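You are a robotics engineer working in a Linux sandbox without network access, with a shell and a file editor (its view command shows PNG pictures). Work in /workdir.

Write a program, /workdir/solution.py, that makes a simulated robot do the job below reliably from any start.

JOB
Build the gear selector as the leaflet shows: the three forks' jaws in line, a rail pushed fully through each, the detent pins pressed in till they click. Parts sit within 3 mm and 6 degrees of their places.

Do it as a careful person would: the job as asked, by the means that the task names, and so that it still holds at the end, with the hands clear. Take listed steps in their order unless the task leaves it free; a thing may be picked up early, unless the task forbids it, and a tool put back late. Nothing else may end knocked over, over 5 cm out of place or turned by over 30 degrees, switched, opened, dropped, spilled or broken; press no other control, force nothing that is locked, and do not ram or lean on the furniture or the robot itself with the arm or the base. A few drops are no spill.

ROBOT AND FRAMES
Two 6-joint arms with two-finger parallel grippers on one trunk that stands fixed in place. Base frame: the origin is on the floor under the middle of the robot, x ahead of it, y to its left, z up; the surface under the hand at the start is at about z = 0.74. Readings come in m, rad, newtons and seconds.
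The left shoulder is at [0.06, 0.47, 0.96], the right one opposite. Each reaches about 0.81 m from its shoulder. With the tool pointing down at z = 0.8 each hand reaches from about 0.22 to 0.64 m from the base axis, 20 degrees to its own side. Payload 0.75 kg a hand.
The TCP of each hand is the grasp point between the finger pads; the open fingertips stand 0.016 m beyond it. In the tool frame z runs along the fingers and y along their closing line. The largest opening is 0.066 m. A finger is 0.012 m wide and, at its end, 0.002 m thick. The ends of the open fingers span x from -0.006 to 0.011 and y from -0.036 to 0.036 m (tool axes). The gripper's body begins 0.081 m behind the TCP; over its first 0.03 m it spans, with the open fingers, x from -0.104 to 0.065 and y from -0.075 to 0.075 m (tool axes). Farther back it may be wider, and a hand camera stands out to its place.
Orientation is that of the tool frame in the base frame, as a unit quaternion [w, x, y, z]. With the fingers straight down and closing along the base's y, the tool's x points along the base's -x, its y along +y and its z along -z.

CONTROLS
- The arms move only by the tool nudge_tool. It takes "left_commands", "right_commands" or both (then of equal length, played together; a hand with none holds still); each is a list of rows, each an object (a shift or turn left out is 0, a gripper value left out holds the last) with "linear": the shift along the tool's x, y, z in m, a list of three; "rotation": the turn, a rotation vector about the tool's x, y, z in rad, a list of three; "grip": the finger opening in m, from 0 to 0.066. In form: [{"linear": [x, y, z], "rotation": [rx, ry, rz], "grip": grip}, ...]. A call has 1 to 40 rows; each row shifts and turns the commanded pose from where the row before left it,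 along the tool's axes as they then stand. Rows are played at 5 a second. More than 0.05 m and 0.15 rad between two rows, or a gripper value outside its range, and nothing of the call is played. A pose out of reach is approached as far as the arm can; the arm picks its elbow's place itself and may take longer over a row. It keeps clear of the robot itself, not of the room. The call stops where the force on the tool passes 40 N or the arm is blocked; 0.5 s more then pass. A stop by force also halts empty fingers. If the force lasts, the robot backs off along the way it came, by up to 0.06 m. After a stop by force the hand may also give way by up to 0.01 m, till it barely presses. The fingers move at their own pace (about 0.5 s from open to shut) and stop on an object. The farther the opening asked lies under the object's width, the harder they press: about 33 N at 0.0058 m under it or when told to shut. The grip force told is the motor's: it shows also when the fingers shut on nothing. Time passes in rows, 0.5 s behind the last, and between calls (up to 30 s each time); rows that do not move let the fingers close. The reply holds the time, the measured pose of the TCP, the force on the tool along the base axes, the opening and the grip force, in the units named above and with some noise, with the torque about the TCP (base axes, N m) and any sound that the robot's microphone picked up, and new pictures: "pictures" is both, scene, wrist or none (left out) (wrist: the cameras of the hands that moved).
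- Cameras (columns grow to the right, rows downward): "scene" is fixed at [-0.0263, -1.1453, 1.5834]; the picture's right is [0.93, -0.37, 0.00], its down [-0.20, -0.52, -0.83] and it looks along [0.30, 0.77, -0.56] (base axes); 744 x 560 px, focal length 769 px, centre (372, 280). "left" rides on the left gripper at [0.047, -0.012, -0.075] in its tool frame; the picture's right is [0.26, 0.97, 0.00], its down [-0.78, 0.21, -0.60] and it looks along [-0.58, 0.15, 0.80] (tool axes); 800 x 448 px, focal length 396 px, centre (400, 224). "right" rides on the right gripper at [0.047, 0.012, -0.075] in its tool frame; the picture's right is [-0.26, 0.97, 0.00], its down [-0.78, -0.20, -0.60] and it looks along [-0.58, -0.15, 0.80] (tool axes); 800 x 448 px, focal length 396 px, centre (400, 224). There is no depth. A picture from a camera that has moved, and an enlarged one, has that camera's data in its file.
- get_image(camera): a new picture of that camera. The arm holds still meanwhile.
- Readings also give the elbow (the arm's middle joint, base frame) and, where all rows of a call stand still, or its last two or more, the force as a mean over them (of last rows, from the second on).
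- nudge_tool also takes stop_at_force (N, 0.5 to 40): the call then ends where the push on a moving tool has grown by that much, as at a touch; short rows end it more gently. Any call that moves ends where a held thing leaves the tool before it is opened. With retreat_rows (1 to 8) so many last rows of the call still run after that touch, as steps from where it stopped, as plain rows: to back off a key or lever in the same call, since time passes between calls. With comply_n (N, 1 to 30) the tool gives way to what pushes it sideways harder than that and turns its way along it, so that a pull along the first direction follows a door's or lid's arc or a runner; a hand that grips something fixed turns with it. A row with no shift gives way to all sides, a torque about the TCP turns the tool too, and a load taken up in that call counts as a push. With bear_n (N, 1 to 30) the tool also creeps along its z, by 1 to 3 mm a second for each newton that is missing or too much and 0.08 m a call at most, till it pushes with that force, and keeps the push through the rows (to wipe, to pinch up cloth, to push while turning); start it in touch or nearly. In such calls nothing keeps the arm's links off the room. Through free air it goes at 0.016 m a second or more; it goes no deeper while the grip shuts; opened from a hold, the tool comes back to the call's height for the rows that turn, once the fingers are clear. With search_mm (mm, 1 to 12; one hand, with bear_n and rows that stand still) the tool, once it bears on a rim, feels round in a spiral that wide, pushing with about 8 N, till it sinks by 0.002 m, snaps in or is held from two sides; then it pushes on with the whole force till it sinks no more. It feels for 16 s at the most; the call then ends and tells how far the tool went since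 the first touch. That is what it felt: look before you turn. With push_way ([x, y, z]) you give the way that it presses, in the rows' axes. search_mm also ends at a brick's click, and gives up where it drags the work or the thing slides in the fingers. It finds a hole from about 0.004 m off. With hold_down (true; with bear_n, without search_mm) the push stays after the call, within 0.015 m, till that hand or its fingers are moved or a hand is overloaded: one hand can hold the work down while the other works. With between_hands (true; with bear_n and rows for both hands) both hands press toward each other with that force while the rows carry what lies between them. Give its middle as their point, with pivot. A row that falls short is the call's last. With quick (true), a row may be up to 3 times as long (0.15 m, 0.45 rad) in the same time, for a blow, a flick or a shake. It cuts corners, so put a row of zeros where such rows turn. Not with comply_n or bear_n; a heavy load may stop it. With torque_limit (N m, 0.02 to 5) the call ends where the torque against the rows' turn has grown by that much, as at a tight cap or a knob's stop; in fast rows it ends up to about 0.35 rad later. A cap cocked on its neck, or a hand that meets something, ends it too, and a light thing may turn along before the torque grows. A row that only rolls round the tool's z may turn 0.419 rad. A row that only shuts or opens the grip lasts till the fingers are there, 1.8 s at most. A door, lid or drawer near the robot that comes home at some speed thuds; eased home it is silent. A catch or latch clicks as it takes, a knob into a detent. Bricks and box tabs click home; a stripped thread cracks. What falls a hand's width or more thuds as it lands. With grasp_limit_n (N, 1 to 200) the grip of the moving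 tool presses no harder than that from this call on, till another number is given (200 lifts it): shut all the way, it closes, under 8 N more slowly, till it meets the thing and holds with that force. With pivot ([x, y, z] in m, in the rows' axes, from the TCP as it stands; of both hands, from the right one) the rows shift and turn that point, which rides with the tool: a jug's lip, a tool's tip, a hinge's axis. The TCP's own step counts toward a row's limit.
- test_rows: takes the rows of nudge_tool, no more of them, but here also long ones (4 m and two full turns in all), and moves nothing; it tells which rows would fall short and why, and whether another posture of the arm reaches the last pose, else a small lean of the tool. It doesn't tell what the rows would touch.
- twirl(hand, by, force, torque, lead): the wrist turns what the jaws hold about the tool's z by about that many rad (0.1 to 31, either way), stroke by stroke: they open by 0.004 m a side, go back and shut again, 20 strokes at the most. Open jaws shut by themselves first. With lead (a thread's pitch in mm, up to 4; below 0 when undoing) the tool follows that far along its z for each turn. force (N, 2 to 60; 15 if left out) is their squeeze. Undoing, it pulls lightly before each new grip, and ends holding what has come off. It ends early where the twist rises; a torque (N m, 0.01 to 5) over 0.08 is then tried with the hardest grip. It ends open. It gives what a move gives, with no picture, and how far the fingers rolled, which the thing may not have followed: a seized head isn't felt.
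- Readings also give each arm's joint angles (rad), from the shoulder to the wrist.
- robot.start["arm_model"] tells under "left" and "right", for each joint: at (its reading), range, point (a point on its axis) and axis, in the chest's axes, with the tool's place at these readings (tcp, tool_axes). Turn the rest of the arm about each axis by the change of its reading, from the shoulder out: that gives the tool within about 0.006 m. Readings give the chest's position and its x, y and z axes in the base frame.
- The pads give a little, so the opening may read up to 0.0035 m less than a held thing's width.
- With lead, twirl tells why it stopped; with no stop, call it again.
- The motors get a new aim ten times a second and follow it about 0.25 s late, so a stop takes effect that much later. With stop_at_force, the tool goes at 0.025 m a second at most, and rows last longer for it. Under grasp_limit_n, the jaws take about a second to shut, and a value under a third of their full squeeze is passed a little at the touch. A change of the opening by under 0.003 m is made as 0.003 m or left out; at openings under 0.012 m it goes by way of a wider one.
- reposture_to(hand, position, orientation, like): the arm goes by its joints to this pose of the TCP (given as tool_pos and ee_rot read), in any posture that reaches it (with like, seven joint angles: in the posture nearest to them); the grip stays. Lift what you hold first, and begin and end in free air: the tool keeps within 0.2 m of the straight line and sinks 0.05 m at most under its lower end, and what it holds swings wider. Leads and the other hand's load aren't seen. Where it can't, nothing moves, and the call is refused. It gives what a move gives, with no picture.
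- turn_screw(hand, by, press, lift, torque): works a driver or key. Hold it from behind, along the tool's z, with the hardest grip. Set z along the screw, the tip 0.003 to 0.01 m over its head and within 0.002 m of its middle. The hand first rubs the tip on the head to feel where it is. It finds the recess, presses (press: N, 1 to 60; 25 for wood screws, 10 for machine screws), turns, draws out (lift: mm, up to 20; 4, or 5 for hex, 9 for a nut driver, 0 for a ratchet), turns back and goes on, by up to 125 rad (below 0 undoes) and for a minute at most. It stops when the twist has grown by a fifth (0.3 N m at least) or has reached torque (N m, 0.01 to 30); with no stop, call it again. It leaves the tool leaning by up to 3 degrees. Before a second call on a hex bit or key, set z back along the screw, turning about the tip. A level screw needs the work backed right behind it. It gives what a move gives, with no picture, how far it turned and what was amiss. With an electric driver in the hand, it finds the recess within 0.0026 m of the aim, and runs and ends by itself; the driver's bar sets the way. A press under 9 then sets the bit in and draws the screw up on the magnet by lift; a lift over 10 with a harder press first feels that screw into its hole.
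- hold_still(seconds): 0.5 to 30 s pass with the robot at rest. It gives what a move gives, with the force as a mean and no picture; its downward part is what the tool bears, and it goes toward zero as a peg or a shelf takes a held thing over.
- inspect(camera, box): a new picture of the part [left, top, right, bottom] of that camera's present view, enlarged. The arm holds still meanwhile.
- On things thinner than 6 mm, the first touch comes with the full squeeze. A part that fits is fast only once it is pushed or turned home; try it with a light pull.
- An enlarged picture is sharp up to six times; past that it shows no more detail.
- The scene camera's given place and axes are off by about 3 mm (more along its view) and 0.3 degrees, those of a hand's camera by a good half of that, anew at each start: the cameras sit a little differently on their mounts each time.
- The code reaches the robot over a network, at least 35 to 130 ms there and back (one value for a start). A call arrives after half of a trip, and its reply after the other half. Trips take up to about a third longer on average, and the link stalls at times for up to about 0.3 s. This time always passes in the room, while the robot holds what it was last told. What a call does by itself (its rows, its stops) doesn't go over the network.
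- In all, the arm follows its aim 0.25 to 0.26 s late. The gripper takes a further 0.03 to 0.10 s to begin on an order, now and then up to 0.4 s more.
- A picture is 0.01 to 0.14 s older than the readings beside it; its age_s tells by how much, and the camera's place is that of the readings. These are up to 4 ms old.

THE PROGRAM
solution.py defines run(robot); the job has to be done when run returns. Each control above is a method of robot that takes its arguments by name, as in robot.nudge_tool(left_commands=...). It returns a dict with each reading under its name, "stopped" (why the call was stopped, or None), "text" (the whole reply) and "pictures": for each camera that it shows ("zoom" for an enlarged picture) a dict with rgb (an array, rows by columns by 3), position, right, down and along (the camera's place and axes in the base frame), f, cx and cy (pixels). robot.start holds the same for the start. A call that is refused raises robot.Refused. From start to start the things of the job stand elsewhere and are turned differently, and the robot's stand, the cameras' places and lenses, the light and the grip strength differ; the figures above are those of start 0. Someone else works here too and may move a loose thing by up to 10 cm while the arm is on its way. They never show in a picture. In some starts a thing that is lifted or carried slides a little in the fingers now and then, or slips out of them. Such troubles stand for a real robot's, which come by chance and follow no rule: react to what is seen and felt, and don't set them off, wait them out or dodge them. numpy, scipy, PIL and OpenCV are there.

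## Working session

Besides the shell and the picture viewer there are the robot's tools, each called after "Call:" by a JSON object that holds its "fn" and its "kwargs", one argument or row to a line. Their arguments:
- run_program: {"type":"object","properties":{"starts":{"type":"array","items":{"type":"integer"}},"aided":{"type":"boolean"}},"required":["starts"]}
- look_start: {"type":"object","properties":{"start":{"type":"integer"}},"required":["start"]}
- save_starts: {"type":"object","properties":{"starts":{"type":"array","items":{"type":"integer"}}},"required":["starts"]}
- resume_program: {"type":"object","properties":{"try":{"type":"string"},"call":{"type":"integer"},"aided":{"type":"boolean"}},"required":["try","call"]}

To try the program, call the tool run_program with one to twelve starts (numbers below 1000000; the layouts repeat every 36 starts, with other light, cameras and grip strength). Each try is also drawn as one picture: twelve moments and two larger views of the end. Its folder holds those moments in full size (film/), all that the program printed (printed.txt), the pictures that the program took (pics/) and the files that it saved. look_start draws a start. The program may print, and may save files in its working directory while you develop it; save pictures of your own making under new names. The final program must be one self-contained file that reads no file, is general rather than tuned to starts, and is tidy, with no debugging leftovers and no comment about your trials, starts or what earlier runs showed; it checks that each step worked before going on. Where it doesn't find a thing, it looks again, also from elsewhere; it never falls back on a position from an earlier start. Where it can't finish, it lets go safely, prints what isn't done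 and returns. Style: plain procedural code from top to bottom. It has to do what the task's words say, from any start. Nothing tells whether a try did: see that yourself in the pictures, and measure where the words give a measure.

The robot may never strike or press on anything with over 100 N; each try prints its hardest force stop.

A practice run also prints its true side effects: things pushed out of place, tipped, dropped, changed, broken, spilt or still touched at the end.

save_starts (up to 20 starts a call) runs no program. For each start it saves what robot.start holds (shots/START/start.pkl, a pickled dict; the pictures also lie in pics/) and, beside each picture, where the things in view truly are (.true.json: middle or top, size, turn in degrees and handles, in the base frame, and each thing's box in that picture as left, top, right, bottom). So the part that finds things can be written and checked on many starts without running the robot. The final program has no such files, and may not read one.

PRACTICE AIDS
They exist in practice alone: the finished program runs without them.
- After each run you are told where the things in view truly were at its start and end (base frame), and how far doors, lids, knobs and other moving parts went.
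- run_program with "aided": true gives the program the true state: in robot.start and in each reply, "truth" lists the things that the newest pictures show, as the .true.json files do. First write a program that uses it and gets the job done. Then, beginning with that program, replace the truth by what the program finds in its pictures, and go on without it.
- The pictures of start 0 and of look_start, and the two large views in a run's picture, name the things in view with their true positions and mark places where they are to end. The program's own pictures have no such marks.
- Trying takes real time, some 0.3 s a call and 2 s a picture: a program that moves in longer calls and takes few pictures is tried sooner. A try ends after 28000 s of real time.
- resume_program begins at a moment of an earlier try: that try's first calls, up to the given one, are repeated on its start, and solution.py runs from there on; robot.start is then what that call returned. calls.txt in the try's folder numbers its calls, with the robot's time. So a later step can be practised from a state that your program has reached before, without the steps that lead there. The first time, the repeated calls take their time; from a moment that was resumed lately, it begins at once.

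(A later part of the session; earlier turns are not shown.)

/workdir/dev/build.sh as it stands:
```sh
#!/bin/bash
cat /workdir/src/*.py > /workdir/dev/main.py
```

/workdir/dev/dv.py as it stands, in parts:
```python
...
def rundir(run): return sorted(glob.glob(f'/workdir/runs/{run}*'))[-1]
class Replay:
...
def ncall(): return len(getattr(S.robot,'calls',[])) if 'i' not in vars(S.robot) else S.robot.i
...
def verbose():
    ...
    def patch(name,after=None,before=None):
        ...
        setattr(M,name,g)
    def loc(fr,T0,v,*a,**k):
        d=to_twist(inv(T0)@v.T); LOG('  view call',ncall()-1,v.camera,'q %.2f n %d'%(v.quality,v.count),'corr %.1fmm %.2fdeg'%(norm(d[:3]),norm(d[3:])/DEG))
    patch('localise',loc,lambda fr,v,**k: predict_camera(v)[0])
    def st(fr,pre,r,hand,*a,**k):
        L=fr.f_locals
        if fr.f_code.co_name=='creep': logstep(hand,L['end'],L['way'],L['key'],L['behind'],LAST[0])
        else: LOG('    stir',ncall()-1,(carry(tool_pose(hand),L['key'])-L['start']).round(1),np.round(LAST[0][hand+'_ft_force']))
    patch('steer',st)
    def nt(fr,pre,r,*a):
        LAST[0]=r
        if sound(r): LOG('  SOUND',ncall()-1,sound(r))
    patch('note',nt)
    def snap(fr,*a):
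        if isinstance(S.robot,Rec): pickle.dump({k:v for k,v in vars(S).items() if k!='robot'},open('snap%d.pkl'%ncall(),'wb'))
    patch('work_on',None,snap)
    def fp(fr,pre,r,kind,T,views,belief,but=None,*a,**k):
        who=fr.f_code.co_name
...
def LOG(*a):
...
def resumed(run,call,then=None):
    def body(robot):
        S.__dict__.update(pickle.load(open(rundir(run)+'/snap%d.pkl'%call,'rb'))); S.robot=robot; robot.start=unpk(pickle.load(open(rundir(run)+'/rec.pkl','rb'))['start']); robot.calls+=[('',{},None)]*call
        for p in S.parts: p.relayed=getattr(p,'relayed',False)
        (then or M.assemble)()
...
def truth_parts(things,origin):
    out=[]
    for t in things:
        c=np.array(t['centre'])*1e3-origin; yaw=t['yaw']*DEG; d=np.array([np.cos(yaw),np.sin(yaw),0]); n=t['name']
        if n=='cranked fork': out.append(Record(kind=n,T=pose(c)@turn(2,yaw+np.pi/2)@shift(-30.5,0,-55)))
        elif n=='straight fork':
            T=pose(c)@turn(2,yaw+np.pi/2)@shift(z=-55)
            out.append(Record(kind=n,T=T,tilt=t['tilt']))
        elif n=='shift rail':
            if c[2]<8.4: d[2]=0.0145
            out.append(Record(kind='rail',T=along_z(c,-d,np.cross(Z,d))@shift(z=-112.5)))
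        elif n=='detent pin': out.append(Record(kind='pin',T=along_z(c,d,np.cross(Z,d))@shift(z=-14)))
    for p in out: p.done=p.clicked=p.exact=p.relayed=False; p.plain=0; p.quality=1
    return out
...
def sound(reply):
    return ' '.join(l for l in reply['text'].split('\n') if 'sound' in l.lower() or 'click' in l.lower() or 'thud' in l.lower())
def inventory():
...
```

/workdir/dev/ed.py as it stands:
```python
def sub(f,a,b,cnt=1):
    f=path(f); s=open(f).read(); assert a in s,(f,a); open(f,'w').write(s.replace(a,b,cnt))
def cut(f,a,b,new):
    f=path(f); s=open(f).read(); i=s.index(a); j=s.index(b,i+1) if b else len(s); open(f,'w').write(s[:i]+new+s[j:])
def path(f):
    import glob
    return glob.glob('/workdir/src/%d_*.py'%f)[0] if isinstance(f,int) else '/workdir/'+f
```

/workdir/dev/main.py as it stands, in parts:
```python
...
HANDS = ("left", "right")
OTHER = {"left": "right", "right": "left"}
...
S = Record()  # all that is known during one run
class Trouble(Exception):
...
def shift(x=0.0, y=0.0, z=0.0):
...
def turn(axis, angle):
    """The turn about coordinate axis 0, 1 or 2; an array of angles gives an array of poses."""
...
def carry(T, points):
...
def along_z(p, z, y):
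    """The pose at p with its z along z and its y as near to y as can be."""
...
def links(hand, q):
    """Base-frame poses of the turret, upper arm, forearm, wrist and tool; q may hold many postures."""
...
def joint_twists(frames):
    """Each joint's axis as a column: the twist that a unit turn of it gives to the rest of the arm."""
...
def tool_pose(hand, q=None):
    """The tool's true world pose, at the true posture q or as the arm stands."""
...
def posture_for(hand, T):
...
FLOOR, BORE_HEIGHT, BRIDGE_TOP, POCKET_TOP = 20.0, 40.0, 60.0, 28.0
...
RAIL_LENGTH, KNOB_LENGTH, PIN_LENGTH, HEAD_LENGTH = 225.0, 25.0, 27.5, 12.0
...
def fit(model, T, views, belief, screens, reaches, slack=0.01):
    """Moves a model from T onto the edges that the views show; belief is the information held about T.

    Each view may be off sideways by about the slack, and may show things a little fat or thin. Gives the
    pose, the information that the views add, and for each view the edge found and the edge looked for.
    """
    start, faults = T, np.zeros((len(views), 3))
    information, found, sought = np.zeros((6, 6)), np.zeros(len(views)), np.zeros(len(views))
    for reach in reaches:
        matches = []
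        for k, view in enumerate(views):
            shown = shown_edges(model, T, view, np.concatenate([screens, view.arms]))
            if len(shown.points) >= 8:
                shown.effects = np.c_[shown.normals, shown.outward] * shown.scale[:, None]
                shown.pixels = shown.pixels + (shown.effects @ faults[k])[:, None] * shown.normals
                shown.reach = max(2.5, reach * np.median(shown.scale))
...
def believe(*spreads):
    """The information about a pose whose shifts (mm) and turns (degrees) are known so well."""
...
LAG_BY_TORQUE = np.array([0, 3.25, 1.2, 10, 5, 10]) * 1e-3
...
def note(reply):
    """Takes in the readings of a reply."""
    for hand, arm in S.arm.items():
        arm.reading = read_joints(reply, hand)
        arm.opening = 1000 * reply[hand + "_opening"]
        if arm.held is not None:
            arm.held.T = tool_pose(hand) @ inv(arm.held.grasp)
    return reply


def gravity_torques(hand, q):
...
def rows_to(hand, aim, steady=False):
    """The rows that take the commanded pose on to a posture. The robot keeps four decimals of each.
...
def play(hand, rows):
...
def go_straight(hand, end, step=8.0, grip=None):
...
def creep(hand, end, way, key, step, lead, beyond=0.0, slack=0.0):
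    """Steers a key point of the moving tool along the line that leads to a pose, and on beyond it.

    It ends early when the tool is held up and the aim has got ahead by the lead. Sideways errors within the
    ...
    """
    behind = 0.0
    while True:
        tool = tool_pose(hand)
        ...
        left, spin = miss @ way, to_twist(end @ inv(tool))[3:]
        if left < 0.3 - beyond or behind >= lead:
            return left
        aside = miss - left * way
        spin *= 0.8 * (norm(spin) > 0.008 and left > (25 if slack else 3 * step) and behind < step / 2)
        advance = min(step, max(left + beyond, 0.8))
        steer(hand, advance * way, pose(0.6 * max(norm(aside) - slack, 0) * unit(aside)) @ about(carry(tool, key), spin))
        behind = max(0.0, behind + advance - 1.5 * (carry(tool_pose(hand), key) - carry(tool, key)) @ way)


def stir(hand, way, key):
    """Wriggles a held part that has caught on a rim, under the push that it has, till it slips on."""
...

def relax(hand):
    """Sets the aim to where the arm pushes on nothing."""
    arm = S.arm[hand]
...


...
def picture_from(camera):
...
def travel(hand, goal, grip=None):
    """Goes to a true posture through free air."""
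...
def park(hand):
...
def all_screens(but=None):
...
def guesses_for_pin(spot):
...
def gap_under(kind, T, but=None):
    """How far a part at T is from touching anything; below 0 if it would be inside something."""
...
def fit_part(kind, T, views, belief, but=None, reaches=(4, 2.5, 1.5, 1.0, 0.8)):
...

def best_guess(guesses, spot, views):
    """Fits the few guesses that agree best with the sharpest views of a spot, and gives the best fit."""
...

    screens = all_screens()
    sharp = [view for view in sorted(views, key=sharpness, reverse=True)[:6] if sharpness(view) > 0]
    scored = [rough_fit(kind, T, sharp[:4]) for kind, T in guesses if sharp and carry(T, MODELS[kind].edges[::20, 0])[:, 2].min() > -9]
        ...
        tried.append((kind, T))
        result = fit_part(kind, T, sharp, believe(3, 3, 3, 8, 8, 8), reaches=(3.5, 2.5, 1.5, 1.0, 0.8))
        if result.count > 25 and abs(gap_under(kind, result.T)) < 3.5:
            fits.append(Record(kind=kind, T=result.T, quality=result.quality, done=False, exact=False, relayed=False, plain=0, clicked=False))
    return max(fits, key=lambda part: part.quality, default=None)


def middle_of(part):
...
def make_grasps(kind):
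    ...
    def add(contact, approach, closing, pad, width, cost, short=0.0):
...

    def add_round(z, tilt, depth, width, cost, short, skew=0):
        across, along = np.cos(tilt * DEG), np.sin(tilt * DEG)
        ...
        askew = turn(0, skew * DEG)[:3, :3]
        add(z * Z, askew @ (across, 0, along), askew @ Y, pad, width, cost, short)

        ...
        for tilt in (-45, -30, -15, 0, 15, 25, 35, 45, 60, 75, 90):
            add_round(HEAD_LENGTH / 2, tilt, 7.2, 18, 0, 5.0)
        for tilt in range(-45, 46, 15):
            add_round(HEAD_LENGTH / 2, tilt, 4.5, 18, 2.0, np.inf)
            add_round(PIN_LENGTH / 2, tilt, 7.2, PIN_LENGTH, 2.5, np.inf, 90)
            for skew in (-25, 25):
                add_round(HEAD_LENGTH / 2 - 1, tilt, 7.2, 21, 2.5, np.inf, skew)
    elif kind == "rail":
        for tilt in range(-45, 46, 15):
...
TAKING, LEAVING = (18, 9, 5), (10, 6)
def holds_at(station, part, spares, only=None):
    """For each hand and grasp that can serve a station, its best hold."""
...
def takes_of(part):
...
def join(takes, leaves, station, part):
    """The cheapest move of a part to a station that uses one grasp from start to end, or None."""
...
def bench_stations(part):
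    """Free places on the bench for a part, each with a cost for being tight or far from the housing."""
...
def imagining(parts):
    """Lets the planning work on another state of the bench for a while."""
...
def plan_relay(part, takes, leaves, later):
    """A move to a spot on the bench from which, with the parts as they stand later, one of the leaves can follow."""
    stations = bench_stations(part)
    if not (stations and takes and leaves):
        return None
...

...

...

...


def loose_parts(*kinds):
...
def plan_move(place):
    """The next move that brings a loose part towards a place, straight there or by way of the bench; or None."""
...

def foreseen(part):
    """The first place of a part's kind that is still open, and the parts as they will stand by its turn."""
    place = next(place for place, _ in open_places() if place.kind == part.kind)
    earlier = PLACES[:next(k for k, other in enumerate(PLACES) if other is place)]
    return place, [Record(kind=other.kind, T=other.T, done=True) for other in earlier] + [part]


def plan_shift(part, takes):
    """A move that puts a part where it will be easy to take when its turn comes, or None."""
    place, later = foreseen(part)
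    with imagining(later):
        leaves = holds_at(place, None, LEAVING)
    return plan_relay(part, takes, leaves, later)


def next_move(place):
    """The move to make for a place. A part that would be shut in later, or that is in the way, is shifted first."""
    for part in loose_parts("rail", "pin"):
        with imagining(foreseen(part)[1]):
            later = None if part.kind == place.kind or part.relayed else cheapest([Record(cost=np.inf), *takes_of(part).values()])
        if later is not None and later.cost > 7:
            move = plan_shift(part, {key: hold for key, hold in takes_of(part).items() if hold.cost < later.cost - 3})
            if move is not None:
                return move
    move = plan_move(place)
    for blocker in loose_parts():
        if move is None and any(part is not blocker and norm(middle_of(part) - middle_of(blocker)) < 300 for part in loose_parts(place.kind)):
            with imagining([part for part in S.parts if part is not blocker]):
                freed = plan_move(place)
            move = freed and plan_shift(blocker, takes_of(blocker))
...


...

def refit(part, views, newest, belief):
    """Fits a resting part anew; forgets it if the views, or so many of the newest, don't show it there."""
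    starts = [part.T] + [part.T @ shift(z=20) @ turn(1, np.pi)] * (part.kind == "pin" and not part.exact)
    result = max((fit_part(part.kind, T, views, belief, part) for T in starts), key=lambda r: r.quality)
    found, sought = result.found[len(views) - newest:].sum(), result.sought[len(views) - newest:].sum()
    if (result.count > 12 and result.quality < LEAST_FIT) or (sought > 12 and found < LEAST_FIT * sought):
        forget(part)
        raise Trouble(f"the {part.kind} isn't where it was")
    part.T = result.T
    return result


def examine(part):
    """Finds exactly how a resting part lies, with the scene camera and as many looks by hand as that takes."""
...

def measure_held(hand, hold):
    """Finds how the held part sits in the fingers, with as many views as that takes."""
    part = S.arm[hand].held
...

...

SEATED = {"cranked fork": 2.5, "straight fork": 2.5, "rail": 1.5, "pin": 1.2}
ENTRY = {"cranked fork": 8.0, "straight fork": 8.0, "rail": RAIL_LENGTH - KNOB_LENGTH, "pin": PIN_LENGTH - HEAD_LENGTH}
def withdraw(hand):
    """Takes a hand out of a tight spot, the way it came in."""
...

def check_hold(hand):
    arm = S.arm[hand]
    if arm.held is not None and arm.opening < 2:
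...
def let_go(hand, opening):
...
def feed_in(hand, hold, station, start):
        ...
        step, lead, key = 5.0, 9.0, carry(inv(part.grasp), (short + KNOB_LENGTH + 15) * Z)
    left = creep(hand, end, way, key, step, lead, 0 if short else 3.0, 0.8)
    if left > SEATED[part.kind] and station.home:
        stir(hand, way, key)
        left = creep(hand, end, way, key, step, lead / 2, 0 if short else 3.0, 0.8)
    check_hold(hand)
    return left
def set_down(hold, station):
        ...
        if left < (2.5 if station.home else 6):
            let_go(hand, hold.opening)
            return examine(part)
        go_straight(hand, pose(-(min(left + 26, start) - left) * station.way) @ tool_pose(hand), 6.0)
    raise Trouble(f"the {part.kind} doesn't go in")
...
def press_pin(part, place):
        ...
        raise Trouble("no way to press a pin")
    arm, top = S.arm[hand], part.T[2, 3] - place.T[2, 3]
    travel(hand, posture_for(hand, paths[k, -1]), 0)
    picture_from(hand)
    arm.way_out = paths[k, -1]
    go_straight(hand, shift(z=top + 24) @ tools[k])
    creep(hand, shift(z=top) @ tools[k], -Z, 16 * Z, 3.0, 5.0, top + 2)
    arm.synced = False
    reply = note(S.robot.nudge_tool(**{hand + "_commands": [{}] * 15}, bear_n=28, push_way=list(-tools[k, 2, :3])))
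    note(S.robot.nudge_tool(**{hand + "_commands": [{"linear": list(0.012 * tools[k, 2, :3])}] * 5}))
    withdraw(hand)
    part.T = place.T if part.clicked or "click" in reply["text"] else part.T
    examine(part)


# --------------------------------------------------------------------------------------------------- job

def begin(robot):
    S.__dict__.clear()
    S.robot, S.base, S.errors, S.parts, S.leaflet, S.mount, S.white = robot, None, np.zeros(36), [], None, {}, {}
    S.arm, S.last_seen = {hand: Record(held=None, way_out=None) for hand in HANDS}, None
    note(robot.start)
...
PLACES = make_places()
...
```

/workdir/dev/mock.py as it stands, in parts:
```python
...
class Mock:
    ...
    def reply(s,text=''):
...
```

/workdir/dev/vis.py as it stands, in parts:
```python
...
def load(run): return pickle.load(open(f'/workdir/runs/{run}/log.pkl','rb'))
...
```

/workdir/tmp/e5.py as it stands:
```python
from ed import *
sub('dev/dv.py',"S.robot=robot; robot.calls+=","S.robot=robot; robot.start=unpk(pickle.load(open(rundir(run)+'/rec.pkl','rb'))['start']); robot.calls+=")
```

```bash
cd /workdir; cut -c1-150 runs/025_start3/log.txt | grep -v "view call" | head -120; cat tmp/p1.txt
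```

```text
  refit 1108 pin q 0.53 n 265 doubt 0.38 [-1.1  0.1 -0.7 -0.4  0.2 -0. ] s0.53 l0.53
  refit 1108 pin q 0.23 n 277 doubt 0.42 [   1.1   -1.    21.2   -0.  -174.4   -8.3] s0.22 l0.24
 examined 1108 pin [ 95.2 331.7   9.5] [ 0.29  0.96 -0.01] short None 
MOVE 1115 pin l c6.5(2.0+4.5) w18 tilt 44/45 cpu 11
  refit 1119 pin q 0.00 n 134 doubt 1.18 [ 0.  0. -0. -0.  0. -0.] l0.00
TROUBLE in take_hold 1119 the pin isn't where it was
SURVEY 1126
part cranked fork [-11.4  21.9  78.8] [-0.  0.  1.] 0.53
part cranked fork [ 11.  -61.8  78.6] [-0.01  0.    1.  ] 0.53
part straight fork [ -0.5 -19.9  78.8] [-0.01  0.    1.  ] 0.51
part pin [-134.3   25.9    9.4] [ 0.06 -1.   -0.01] 0.62
part pin [-98.6  72.8   9.5] [-0.3   0.96 -0.01] 0.59
part rail [-38.6 -13.3  40.4] [0. 1. 0.] 0.56
part rail [ 37.9 -13.6  39.8] [0. 1. 0.] 0.47
part rail [ -0.2 -13.6  40. ] [0. 1. 0.] 0.42
part pin [155.4 310.6   9.4] [-0.2  -0.98 -0.03] 0.60
  refit 1150 pin q 0.55 n 262 doubt 0.46 [ 0.  -0.2  0.2  0.1 -0.3 -0. ] s0.57 r0.53
  refit 1150 pin q 0.19 n 267 doubt 0.55 [ -0.9  -0.8  21.9  -0.  177.8   3.4] s0.21 r0.16
  refit 1154 pin q 0.55 n 398 doubt 0.37 [-0.1  0.1 -0.1  0.1 -0.4  0. ] s0.58 r0.53 r0.54
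  refit 1154 pin q 0.19 n 388 doubt 0.42 [ -1.    0.8  21.5   0.  179.5  -8. ] s0.21 r0.16 r0.20
 examined 1154 pin [-134.4   25.8    9.6] [ 0.05 -1.    0.01] short None 
MOVE 1154 pin l c6.6(0.8+5.9) w18 tilt 25/65 cpu 19
  refit 1160 pin q 0.47 n 134 doubt 0.90 [ 0.1  0.1 -0.1 -0.2  1.1 -0. ] l0.47
    step 1161 behind 0.0 left 35.3 side [ 1.3 -2.9  1.4] rot [-5. -4.  0.] F [-1.  3.  2.] 
    step 1162 behind 0.0 left 31.0 side [ 1.7 -1.1  0.5] rot [-4. -4.  2.] F [0. 0. 2.] 
    step 1163 behind 0.0 left 28.6 side [ 0.9 -0.5  0.3] rot [-5. -5.  3.] F [-1.  1.  2.] 
    step 1164 behind 0.5 left 23.6 side [-0.9  0.9 -0.4] rot [-1. -3.  2.] F [-1.  2.  4.] 
    step 1165 behind 0.0 left 18.2 side [-1.7  3.2 -1.5] rot [4. 1. 2.] F [-4.  6.  2.] 
    step 1166 behind 0.0 left 14.3 side [ 1.3 -1.   0.5] rot [-2. -3.  5.] F [-4.  7.  1.] 
    step 1167 behind 0.0 left 11.2 side [-0.7 -0.6  0.2] rot [3. 0. 3.] F [-3.  5.  3.] 
    step 1168 behind 0.0 left 6.9 side [-0.8  1.3 -0.6] rot [8. 3. 3.] F [-3.  7.  2.] 
    step 1169 behind 0.0 left 2.9 side [-0.6  0.3 -0.2] rot [7. 2. 2.] F [-4.  7.  2.] 
    step 1170 behind 0.0 left 0.1 side [ 0.   0.4 -0.2] rot [7. 2. 2.] F [-4.  7.  3.] 
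 crept 1170 take_hold left 0.1
 grip 1171 left 0 -> 16.5
  measure_held 1181 pin q 0.50 n 102 doubt 0.37 [ 0.6  0.2  0.9 -0.  -0.4 -0. ] l0.54 s0.47
  measure_held 1185 pin q 0.49 n 168 doubt 0.34 [ 0.  -0.1  0.1  0.2 -0.7  0.3] l0.53 s0.51 r0.45
    step 1187 behind 0.0 left 15.0 side [ 2.  -0.9  0. ] rot [-3. -4.  1.] F [-3.  2.  3.] 
    step 1188 behind 1.7 left 14.6 side [ 2.2 -0.9  0. ] rot [-3. -9.  0.] F [-0. -0.  2.] 
    step 1189 behind 4.2 left 12.9 side [ 2.6 -0.6  0. ] rot [ -5. -11.   1.] F [ 0. -0.  2.] 
    step 1190 behind 4.6 left 9.8 side [1.9 0.3 0. ] rot [ -6. -12.   3.] F [ 1. -2.  1.] 
    step 1191 behind 3.0 left 6.1 side [0.7 1.1 0. ] rot [ -4. -11.   4.] F [ 0. -0.  1.] 
    step 1192 behind 0.5 left 2.0 side [0.3 1.7 0. ] rot [ -3. -11.   4.] F [ 1. -0.  1.] 
    step 1193 behind 0.0 left -0.4 side [-0.3  1.8  0. ] rot [-2. -7.  4.] F [-2.  2.  3.] 
 crept 1193 feed_in left -0.4
    step 1194 behind 0.0 left 10.2 side [-0.3  1.9  0. ] rot [-1. -8.  6.] F [-1.  1.  2.] 
    step 1195 behind 0.0 left 7.4 side [-1.   1.7  0. ] rot [-0. -3.  7.] F [-4.  2.  3.] 
    step 1196 behind 0.0 left 7.1 side [-0.5  1.5  0. ] rot [-3. -4.  8.] F [-6.  5.  5.] 
    step 1197 behind 1.6 left 6.6 side [0.1 0.5 0. ] rot [-4. -6.  6.] F [-10.   9.   8.] 
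    step 1198 behind 2.8 left 6.1 side [0.  0.1 0. ] rot [-5. -6.  6.] F [-9.  9.  8.] 
    step 1199 behind 4.1 left 3.9 side [-0.1  0.   0. ] rot [-4. -7.  5.] F [-7.  6.  7.] 
    step 1200 behind 2.8 left 2.1 side [-0. -0.  0.] rot [-4. -5.  6.] F [-8.  9.  8.] 
    step 1201 behind 2.0 left 2.0 side [ 0.3 -0.5  0. ] rot [ -8. -10.   5.] F [-7.  7.  9.] 
    step 1202 behind 3.9 left 1.0 side [ 0.6 -1.   0. ] rot [-10. -10.   4.] F [-14.  14.  11.] 
    step 1203 behind 4.4 left 1.1 side [ 0.6 -1.1  0. ] rot [-11. -10.   3.] F [-14.  14.  12.] 
 crept 1203 feed_in left 1.1
 grip 1205 left 28 -> 27.4
  refit 1216 pin q 0.57 n 167 doubt 0.44 [-0.4  0.  -0.2 -0.3 -1.9 -0. ] s0.55 l0.58
  refit 1216 pin q 0.29 n 179 doubt 0.61 [  -1.3   -1.8   21.     0.  -178.1  -14.2] s0.34 l0.25
  refit 1220 pin q 0.62 n 268 doubt 0.35 [ 0.3 -0.  -0.1 -0.1 -0.3 -0. ] s0.55 l0.57 l0.72
  refit 1220 pin q 0.32 n 260 doubt 0.36 [   2.9   -1.7   20.9    0.  -167.4   -8.1] s0.30 l0.21 l0.48
 examined 1220 pin [38.1 69.7 68.3] [-0.01  0.03 -1.  ] short 6.338451610612694 [ 0.2 -0.6  6.3]
PRESS_PIN 1227
    step 1231 behind 0.0 left 22.0 side [1.2 0.9 0. ] rot [3. 4. 7.] F [-4.  4.  1.] 
    step 1232 behind 0.0 left 17.2 side [0.5 1.3 0. ] rot [4. 2. 1.] F [-2.  2.  1.] 
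    step 1233 behind 0.0 left 17.0 side [1.2 0.5 0. ] rot [ 1. -2. -1.] F [ 2. -2.  2.] 
    step 1234 behind 2.7 left 15.1 side [ 1.2 -0.   0. ] rot [-1. -4. -1.] F [ 2. -1.  3.] 
    step 1235 behind 2.8 left 11.5 side [-0.4 -0.8  0. ] rot [-0. -2. -3.] F [ 1. -0.  2.] 
    step 1236 behind 0.4 left 6.3 side [-0.8 -0.3  0. ] rot [ 3.  0. -3.] F [-2.  2.  2.] 
    step 1237 behind 0.0 left 5.3 side [-0.6 -1.   0. ] rot [-1. -3. -4.] F [ 1. -1.  3.] 
    step 1238 behind 1.4 left 3.3 side [-0.7 -1.1  0. ] rot [-1. -3. -4.] F [ 2. -0.  3.] 
    step 1239 behind 1.5 left -0.3 side [-0.7 -0.7  0. ] rot [-0. -2. -3.] F [ 0. -0.  4.] 
    step 1240 behind 0.0 left -0.7 side [-0.1 -1.2  0. ] rot [-4. -5. -3.] F [ 2. -3.  9.] 
    step 1241 behind 2.3 left -0.9 side [ 0.1 -1.4  0. ] rot [-7. -9. -3.] F [ 3. -3. 14.] 
 crept 1241 press_pin left -0.9
  refit 1254 pin q 0.25 n 177 doubt 0.45 [  0.5  -0.4   1.9  -1.8 -22.2  -0. ] s0.22 l0.27
  refit 1254 pin q 0.37 n 211 doubt 0.40 [  -0.6    0.1   18.     0.  -175.8   -1.8] s0.34 l0.39
  refit 1258 pin q 0.33 n 341 doubt 0.35 [-0.3  0.   0.1 -0.1  0.   0. ] s0.34 l0.39 l0.28
  refit 1258 pin q 0.19 n 297 doubt 0.40 [  0.2   0.8  21.7   0.  179.1   0.4] s0.23 l0.13 l0.21
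 examined 1258 pin [37.5 70.5 70.4] [-0.03  0.04  1.  ] short None 
TROUBLE in next_move 1265 no way to bring a pin to its place
TROUBLE in next_move 1271 no way to bring a pin to its place
TROUBLE in next_move 1277 no way to bring a pin to its place
TROUBLE in next_move 1283 no way to bring a pin to its place
TROUBLE in next_move 1289 no way to bring a pin to its place
TROUBLE in next_move 1295 no way to bring a pin to its place
TROUBLE in next_move 1301 no way to bring a pin to its place
14 cpu 87 cl4 sr3 cl~7 cr3 rr2 rr2 rr~5 rr1 pr6 pl~9 pr7 pl10
15 cpu 73 cl3 sl3 cl4 rr2 rr2 rl~8 rr2 pl5 pl5 pl~9 pl5
16 cpu 84 cl3 sl5 cl~6 cr3 rr2 rr2 rr2 pl5 pr6 pl6
17 cpu 83 cl3 sl4 cl~6 cr3 rr1 rr2 rr3 pr~8 pl5 pr~9 pl5 pl~9 pl5
18 cpu 81 cl3 sr3 cl~8 cr3 rr1 rr2 rr2 pl6 pl7 pr~11 pr6
19 cpu 92 cl3 sl5 cl~6 cr3 rr1 rr2 rr2 pl6 pl~6 pl5 pr~6 pr5
20 cpu 82 cl3 sl3 cl3 rr1 rr2 rr2 pl~8 pl5 pl~8 pl5 pr~16 pl6
21 cpu 99 cl3 sr3 cr4 rr1 rr2 rr3 pl~6 pl5 pr~7 pr5 pr~11 pr6
22 cpu 67 cl3 sr3 cl~6 cr3 rr1 rr2 rr4 pl6 pl~6 pl5 pl~7 pl5
23 cpu 91 cl3 sl3 cl~6 cr3 rr1 rl~5 rr1 rr~6 rr1 pl~6 pl5 pl~6 pl5 pl~8 pl6
24 cpu 95 cl3 sl3 cl~6 cr3 rr1 rr2 rr2 pl~7 pl5 pl~12 pl5 FAIL pin [([-40.0, 143.0, 9.0], 0)]
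25 cpu 112 cl3 sl6 cl~6 cr3 rr1 rr2 rr2 pl~6 pl5 pl~6 pl5 pr~6 pr5
26 cpu 85 cl3 sl4 cl~6 cr3 rr1 rr2 rr~7 rr1 pl6 pl~11 pl5 FAIL pin [([-23.0, -132.0, 9.0], 0)]
27 cpu 55 cl3 sr3 cl3 rr1 rr2 rr2 pl6 pl~7 pl5 pr~9 pr6
28 cpu 60 cl3 sl3 cl~6 cr3 rr1 rr2 rr2 pl5 pl5 pl6
29 cpu 127 cl4 cl~7 sl~8 sr3 cr3 rr1 rr2 rr2 pr~6 pr5 pr~6 pr5 pr~16 pr5
30 cpu 66 cl3 sr4 cl~6 cr3 rr1 rr2 rl~5 rr1 pl6 pl~7 pl5 pl~9 pl5
31 cpu 85 cl3 sl6 cl~6 cr3 rr1 rr2 rr~3 rr1 pl~6 pl5 pl7 pl~10 pl5
```

View /workdir/runs/025_start3/film.png

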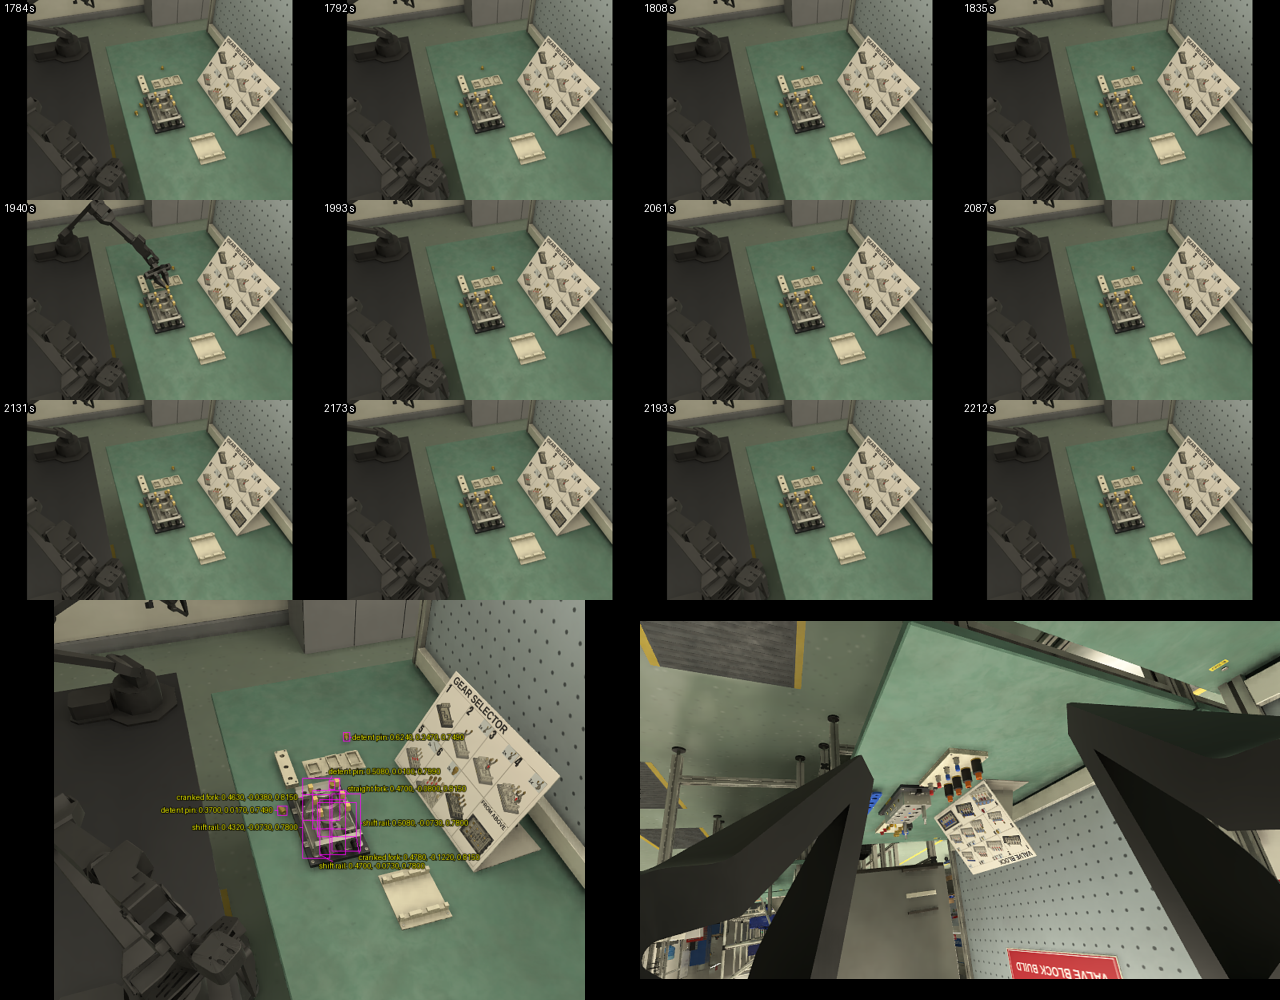

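```bash
cd /workdir; export OMP_NUM_THREADS=1 OPENBLAS_NUM_THREADS=1; python - <<'E'
import sys; sys.path.insert(0,'/workdir/dev')
from dv import *
d=pickle.load(open(rundir('025')+'/rec.pkl','rb'))
for i in (1241,1242,1243): print(i,d['calls'][i][1],'\n',d['calls'][i][2]['text'][:900],'\n')
E
python dev/pics.py 025 list 1205 1260
```

```text
1241 {'left_commands': [{'linear': [np.float64(-0.0005), np.float64(0.0015), np.float64(0.0026)], 'rotation': [np.float64(-0.0), np.float64(-0.0), np.float64(-0.0)]}, {}]} 
 t: 2042.7
left_tool_pos: [0.5043, 0.011, 0.8335]
left_ee_rot: [0.08, -0.386, 0.904, -0.168]
left_ft_force: [2.7, -2.7, 13.6]
left_torque: [0.17, 0.28, -0.02]
left_opening: 0.0
left_gripper_force: 25.8
left_joint angles: [0.812, 0.925, 0.0, 0.892, -0.04, 0.951, 1.635]
left_elbow: [0.25, 0.2701, 1.0929]
right_tool_pos: [0.1725, -0.6139, 1.0708]
right_ee_rot: [0.258, 0.417, 0.862, -0.129]
right_ft_force: [0.5, -0.3, -0.5]
right_torque: [0.01, -0.01, 0.04]
right_opening: 0.066
right_gripper_force: 0.1
right_joint angles: [-0.895, -1.0, 0.0, 2.353, -0.01, 1.208, 0.005]
right_elbow: [-0.0779, -0.2981, 1.1719]
left joints allow a turn about the tool's z of: [4.712, -1.396]
chest position: [-0.0004, 0.0003, 0.9597]
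chest axes: [[1.0, 0.0, 0.0003], [0.0, 1.0, -0.0001], [-0.0003, 0.0001, 1.0]] 

1242 {'left_commands': [{}, {}, {}, {}, {}, {}, {}, {}, {}, {}, {}, {}, {}, {}, {}], 'bear_n': 28, 'push_way': [np.float64(-2.0942693688384956e-17), np.float64(0.34202014332566866), np.float64(0.9396926207859084)]} 
 t: 2046.3
left_tool_pos: [0.5158, -0.001, 0.8191]
left_ee_rot: [0.094, -0.382, 0.896, -0.206]
left_ft_force: [-8.0, 7.7, 26.0]
left_mean force: [-2.93, 2.57, 20.1]
left_torque: [0.14, 0.27, 0.0]
left_opening: 0.0
left_gripper_force: 25.6
left_joint angles: [0.812, 0.958, 0.0, 0.901, -0.04, 0.826, 1.635]
left_elbow: [0.2531, 0.2671, 1.0838]
right_tool_pos: [0.1725, -0.6138, 1.0708]
right_ee_rot: [0.258, 0.417, 0.862, -0.129]
right_ft_force: [0.1, -0.6, 0.5]
right_mean force: [0.46, -0.83, 0.14]
right_torque: [0.02, 0.04, 0.01]
right_opening: 0.066
right_gripper_force: 0.1
right_joint angles: [-0.895, -1.0, 0.0, 2.353, -0.01, 1.208, 0.005]
right_elbow: [-0.0779, -0.2981, 1.1719]
left joints allow a turn about the tool's z of: [4.712, -1.396]
chest position: [-0.0005, 0.0002, 0.9597]
chest axes: [[1.0, 0.0, 0.0005], [0.0, 1.0, 0.0], [-0.0005, 0.0, 1.0]]
heard: snap 

1243 {'left_commands': [{'linear': [np.float64(2.513123242606195e-19), np.float64(-0.004104241719908024), np.float64(-0.011276311449430901)]}, {'linear': [np.float64(2.513123242606195e-19), np.float64(-0.004104241719908024), np.float64(-0.011276311449430901)]}, {'linear': [np.float64(2.513123242606195e-19), np.float64(-0.004104241719908024), np.float64(-0.011276311449430901)]}, {'linear': [np.float64(2.513123242606195e-19), np.float64(-0.004104241719908024), np.float64(-0.011276311449430901)]}, {'linear': [np.float64(2.513123242606195e-19), np.float64(-0.004104241719908024), np.float64(-0.011276311449430901)]}]} 
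 t: 2048.0
left_tool_pos: [0.5105, 0.0054, 0.8257]
left_ee_rot: [0.086, -0.386, 0.9, -0.185]
left_ft_force: [23.2, -22.9, -1.1]
left_torque: [-0.52, -0.43, 0.08]
left_opening: 0.0
left_gripper_force: 26.0
left_joint angles: [0.812, 0.946, 0.0, 0.89, -0.04, 0.897, 1.639]
left_elbow: [0.2521, 0.268, 1.087]
right_tool_pos: [0.1725, -0.6138, 1.0709]
right_ee_rot: [0.258, 0.417, 0.862, -0.129]
right_ft_force: [1.2, -1.5, 0.1]
right_torque: [0.02, 0.01, -0.01]
right_opening: 0.066
right_gripper_force: 0.0
right_joint angles: [-0.895, -1.002, 0.0, 2.353, -0.01, 1.208, 0.005]
right_elbow: [-0.0779, -0.2981, 1.1719]
left joints allow a turn about the tool's z of: [4.712, -1.396]
chest position: [0.0003, -0.0002, 0.9597]
chest axes: [[1.0, 0.0, -0.0004], [0.0, 1.0, 0.0005], [0.0004, -0.0005, 1.0]] 

[(1210, 'g', 'scene'), (1211, 'i', 'scene'), (1214, 'g', 'left'), (1215, 'i', 'left'), (1218, 'g', 'left'), (1219, 'i', 'left'), (1222, 'g', 'scene'), (1223, 'i', 'scene'), (1224, 'i', 'scene'), (1225, 'i', 'scene'), (1226, 'i', 'scene'), (1229, 'g', 'left'), (1248, 'g', 'scene'), (1249, 'i', 'scene'), (1252, 'g', 'left'), (1253, 'i', 'left'), (1256, 'g', 'left'), (1257, 'i', 'left'), (1260, 'g', 'scene')]
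```

```bash
cd /workdir; export OMP_NUM_THREADS=1 OPENBLAS_NUM_THREADS=1; python dev/pics.py 025 1211 1249 1219 1257; tail -4 tmp/p1.txt
```

```text
29 cpu 127 cl4 cl~7 sl~8 sr3 cr3 rr1 rr2 rr2 pr~6 pr5 pr~6 pr5 pr~16 pr5
30 cpu 66 cl3 sr4 cl~6 cr3 rr1 rr2 rl~5 rr1 pl6 pl~7 pl5 pl~9 pl5
31 cpu 85 cl3 sl6 cl~6 cr3 rr1 rr2 rr~3 rr1 pl~6 pl5 pl7 pl~10 pl5
32 cpu 88 cl3 sl3 cl4 rr2 rr2 rr2 pl~6 pl5 pr~11 pr7 pl~13 pl5
```

View /workdir/tmp/a.png

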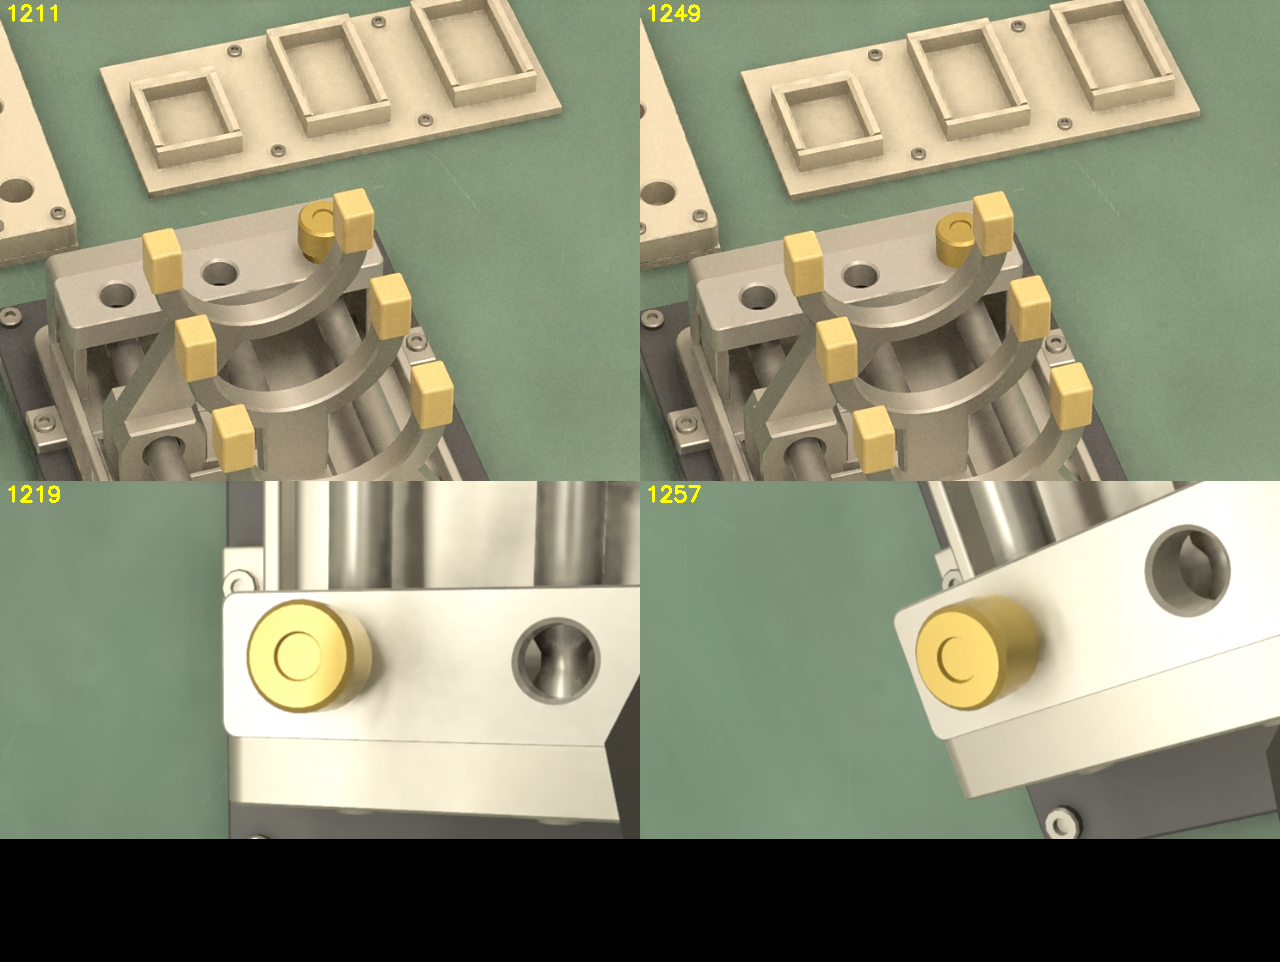

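```bash
cd /workdir; export OMP_NUM_THREADS=1 OPENBLAS_NUM_THREADS=1; pkill -f t43.py; pkill xargs; cat > tmp/e6.py <<'E'
from ed import *
# readings
sub(40,'''        arm.opening = 1000 * reply[hand + "_opening"]
''','''        arm.opening, arm.force = 1000 * reply[hand + "_opening"], np.array(reply[hand + "_ft_force"])
''')
sub(40,'''            arm.held.T = tool_pose(hand) @ inv(arm.held.grasp)
    return reply''','''            arm.held.T = tool_pose(hand) @ inv(arm.held.grasp)
    heard = reply["text"].partition("heard:")[2]
    S.clicked = S.clicked or "snap" in heard or "click" in heard
    return reply''')
sub(90,'''S.arm, S.last_seen = {hand: Record(held=None, way_out=None) for hand in HANDS}, None''','''S.arm, S.last_seen, S.clicked = {hand: Record(held=None, way_out=None) for hand in HANDS}, None, False''')
sub(40,'def relax(hand):','''def lean_on(hand, key, force):
    """Moves the aim so that the soft joints press a key point of the tool down with a few newtons nearer to a force."""
    arm = S.arm[hand]
    frames = links(hand, arm.reading)
    more = np.clip(force * Z - arm.force, -6, 6) * (0.6, 0.6, 1) / 1000
    torques = np.r_[more, np.cross(carry(frames[-1], key), more)] @ joint_twists(frames)
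    play(hand, rows_to(hand, arm.aim - LAG_BY_TORQUE * torques) + [{}])


def relax(hand):''')
sub(40,'''        if left < 0.3 - beyond or behind >= lead:
            return left
        aside = miss - left * way
        spin *= 0.8 * (norm(spin) > 0.008 and left > (25 if slack else 3 * step) and behind < step / 2)
        advance = min(step, max(left + beyond, 0.8))
''','''        aside, there = miss - left * way, left < 0.3 - beyond
        if behind >= lead or (there and (slack or norm(aside) < 0.9 or not patience)):
            return left
        spin *= 0.8 * (norm(spin) > 0.008 and left > (25 if slack else 3 * step) and behind < step / 2)
        advance, patience = (0, patience - 1) if there else (min(step, max(left + beyond, 0.8)), patience)
''')
sub(40,'    behind = 0.0\n','    behind, patience = 0.0, 3\n')

# detection helper usable for a known part
sub(60,'def best_guess(guesses, spot, views):','def best_guess(guesses, spot, views, but=None):')
sub(60,'    screens = all_screens()\n    sharp','    screens = all_screens(but)\n    sharp')
sub(60,'believe(3, 3, 3, 8, 8, 8), reaches=(3.5','believe(3, 3, 3, 8, 8, 8), but, (3.5')
sub(60,'abs(gap_under(kind, result.T))','abs(gap_under(kind, result.T, but))')
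sub(60,'exact=False, relayed=False, plain=0, clicked=False','exact=False, relayed=False, handy=False, plain=0')
sub('dev/dv.py','p.exact=p.relayed=False','p.exact=p.relayed=p.handy=False')
sub('dev/dv.py',"p.relayed=getattr(p,'relayed',False)","p.relayed=getattr(p,'relayed',False); p.handy=getattr(p,'handy',False)\n        S.clicked=False")
sub('dev/dv.py',"'click' in l.lower()","'heard' in l.lower()")

# grasps and planning
sub(70,'''    def add_round(z, tilt, depth, width, cost, short, skew=0):''','''    def add_round(z, tilt, depth, width, cost, short, skew=0, aside=0):''')
sub(70,'add(z * Z, askew @','add(z * Z + aside * Y, askew @')
sub(70,'7.2, 18, 0, 5.0)','7.2, 18, 0, 7.5)')
sub(70,'''            add_round(PIN_LENGTH / 2, tilt, 7.2, PIN_LENGTH, 2.5, np.inf, 90)
''','''            add_round(PIN_LENGTH / 2, tilt, 7.2, PIN_LENGTH, 2.5, np.inf, 90)
            for aside in (-3, 3) if abs(tilt) <= 15 else ():
                add_round(PIN_LENGTH / 2, tilt, 5.5, PIN_LENGTH, 3.5, np.inf, 90, aside)
''')
cut(70,'def foreseen','    move = plan_move(place)\n    for blocker','''def foreseen(part):
    """The last place of a part's kind, and the parts as they will stand by its turn."""
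    last = max(k for k, place in enumerate(PLACES) if place.kind == part.kind)
    return PLACES[last], [Record(kind=place.kind, T=place.T, done=True) for place in PLACES[:last]] + [part]


def plan_shift(part, takes):
    """A move that puts a part where it will be easy to take when its turn comes, or None."""
    place, later = foreseen(part)
    with imagining(later):
        leaves = holds_at(place, None, LEAVING)
    return plan_relay(part, takes, leaves, later)


def next_move(place):
    """The move to make for a place. A part that would be shut in later, or that is in the way, is moved first."""
    for part in loose_parts("rail", "pin"):
        if part.handy or part.relayed:
            continue
        with imagining(foreseen(part)[1]):
            later = min((hold.cost + hold.grasp.cost for hold in takes_of(part).values()), default=np.inf)
        part.handy = later < 8
        takes = {} if part.handy else {key: hold for key, hold in takes_of(part).items() if hold.cost + hold.grasp.cost < later - 3}
        if takes:
            direct = join(takes, holds_at(place, None, LEAVING), place, part) if part.kind == place.kind else None
            move = direct or plan_shift(part, takes)
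            if move is not None:
                return move
''')
sub(70,'''    stations = bench_stations(part)
    if not (stations and takes and leaves):''','''    stations = bench_stations(part) if takes and leaves else []
    if not stations:''')

# steps
cut(80,'def refit','    found, sought','''def refit(part, views, newest, belief):
    """Fits a resting part anew; forgets it if the views, or so many of the newest, don't show it there."""
    starts = [part.T]
    if part.kind == "pin" and part.done:
        starts += [shift(z=BRIDGE_TOP + HEAD_LENGTH + proud - part.T[2, 3]) @ part.T for proud in (0, 3, 6)]
    elif part.kind == "pin" and not part.exact:
        other = best_guess(guesses_for_pin(middle_of(part)), middle_of(part), views, part)
        starts += [] if other is None else [along_z(other.T[:3, 3], other.T[:3, 2], part.T[:3, 1])]
    result = max((fit_part(part.kind, T, views, belief, part) for T in starts), key=lambda r: r.quality)
''')
sub(80,'"pin": 1.2}','"pin": 2.0}')
cut(80,'    left = creep(hand, end, way, key, step, lead, 0 if short','    check_hold(hand)\n    return left','''    left = creep(hand, end, way, key, step, lead, 0 if short else 3.0, 0.8)
    if left > SEATED[part.kind] and station.home and part.kind != "rail":
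        stir(hand, way, key)
        left = creep(hand, end, way, key, step, lead / 2, 0 if short else 3.0, 0.8)
''')
sub(80,'''        measure_held(hand, hold)
        distance, angle''','''        if station.home or part.kind != "pin":
            measure_held(hand, hold)
        distance, angle''')
sub(80,'''            let_go(hand, hold.opening)
            return examine(part)''','''            let_go(hand, hold.opening)
            part.done = station.home
            return examine(part)''')
cut(80,'    arm, top = S.arm[hand]',None,'''    arm, top = S.arm[hand], part.T[2, 3] - place.T[2, 3]
    park(OTHER[hand])
    travel(hand, posture_for(hand, paths[k, -1]), 0)
    picture_from(hand)
    arm.way_out = paths[k, -1]
    go_straight(hand, shift(z=top + 24) @ tools[k])
    creep(hand, shift(z=top + 2.5) @ tools[k], -Z, 16 * Z, 3.0, 9.0)
    creep(hand, shift(z=top) @ tools[k], -Z, 16 * Z, 2.0, 3.0, 1.0, 0.8)
    touching, hard, S.clicked = arm.aim, 0, False
    for _ in range(24):
        lean_on(hand, 16 * Z, 36)
        hard += arm.force[2] > 33
        if S.clicked or hard == 4:
            break
    play(hand, rows_to(hand, (arm.aim + touching) / 2) + rows_to(hand, touching) + [{}])
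    withdraw(hand)
    examine(part)


''')
sub('dev/dv.py',"    patch('steer',st)","""    patch('steer',st)
    patch('lean_on',lambda fr,pre,r,h,key,f: LOG('    lean',ncall()-1,carry(tool_pose(h),key).round(1),'F',S.arm[h].force.round(),'lag',((S.arm[h].reading-S.arm[h].aim)*1e3).round(),'q',(S.arm[h].reading*1e3).round()))""")
E
PYTHONPATH=dev python tmp/e6.py; bash dev/build.sh;  nohup sh -c "echo 0 9 10 13 24 26 33 34 35 | xargs -P1 -n1 python dev/t43.py" > tmp/p1.txt 2>&1 &
```

```text
(no output)
```

Call:
{"fn": "resume_program", "kwargs": {
  "try": "022_start3",
  "call": 1095
}}

```text
start 3: the program ran to its end; ended at 2206 s after 249 calls; force stops 0; side effects: sl detent2 is still touched; picture: runs/026_start3/film.png
truly, at the start (base frame, m): cranked fork middle [0.555, 0.175, 0.799], turned 0.0 degrees; straight fork middle [0.579, -0.082, 0.795], turned 178.0 degrees; cranked fork middle [0.615, 0.175, 0.799], turned 0.0 degrees; shift rail middle [0.558, -0.331, 0.762], turned -90.0 degrees; shift rail middle [0.455, -0.294, 0.747], turned 52.0 degrees; shift rail middle [0.642, -0.332, 0.762], turned 89.0 degrees; detent pin middle [0.37, 0.017, 0.749], turned 107.0 degrees; detent pin middle [0.336, -0.038, 0.749], turned -87.0 degrees; detent pin middle [0.566, 0.275, 0.749], turned 73.0 degrees
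truly, at the end (base frame, m): cranked fork middle [0.463, -0.038, 0.815], turned -90.0 degrees; straight fork middle [0.47, -0.08, 0.815], turned -90.0 degrees; cranked fork middle [0.478, -0.122, 0.815], turned 90.0 degrees; shift rail middle [0.47, -0.073, 0.78], turned -90.0 degrees; shift rail middle [0.508, -0.073, 0.78], turned -90.0 degrees; shift rail middle [0.432, -0.073, 0.78], turned -90.0 degrees; detent pin middle [0.351, 0.077, 0.749], turned -163.0 degrees; detent pin middle [0.508, 0.01, 0.798], turned 104.0 degrees; detent pin middle [0.463, 0.012, 0.839], turned 162.0 degrees; leaflet middle [0.839, -0.087, 0.873], turned -85.0 degrees
trouble: the pin isn't where it was
trouble: the pin has slid too far in the fingers
trouble: no place to lay the pin down
trouble: no place to lay the pin down
trouble: no place to lay the pin down
trouble: no place to lay the pin down
trouble: no place to lay the pin down
trouble: no place to lay the pin down
left to do: ['pin', 'pin']
```

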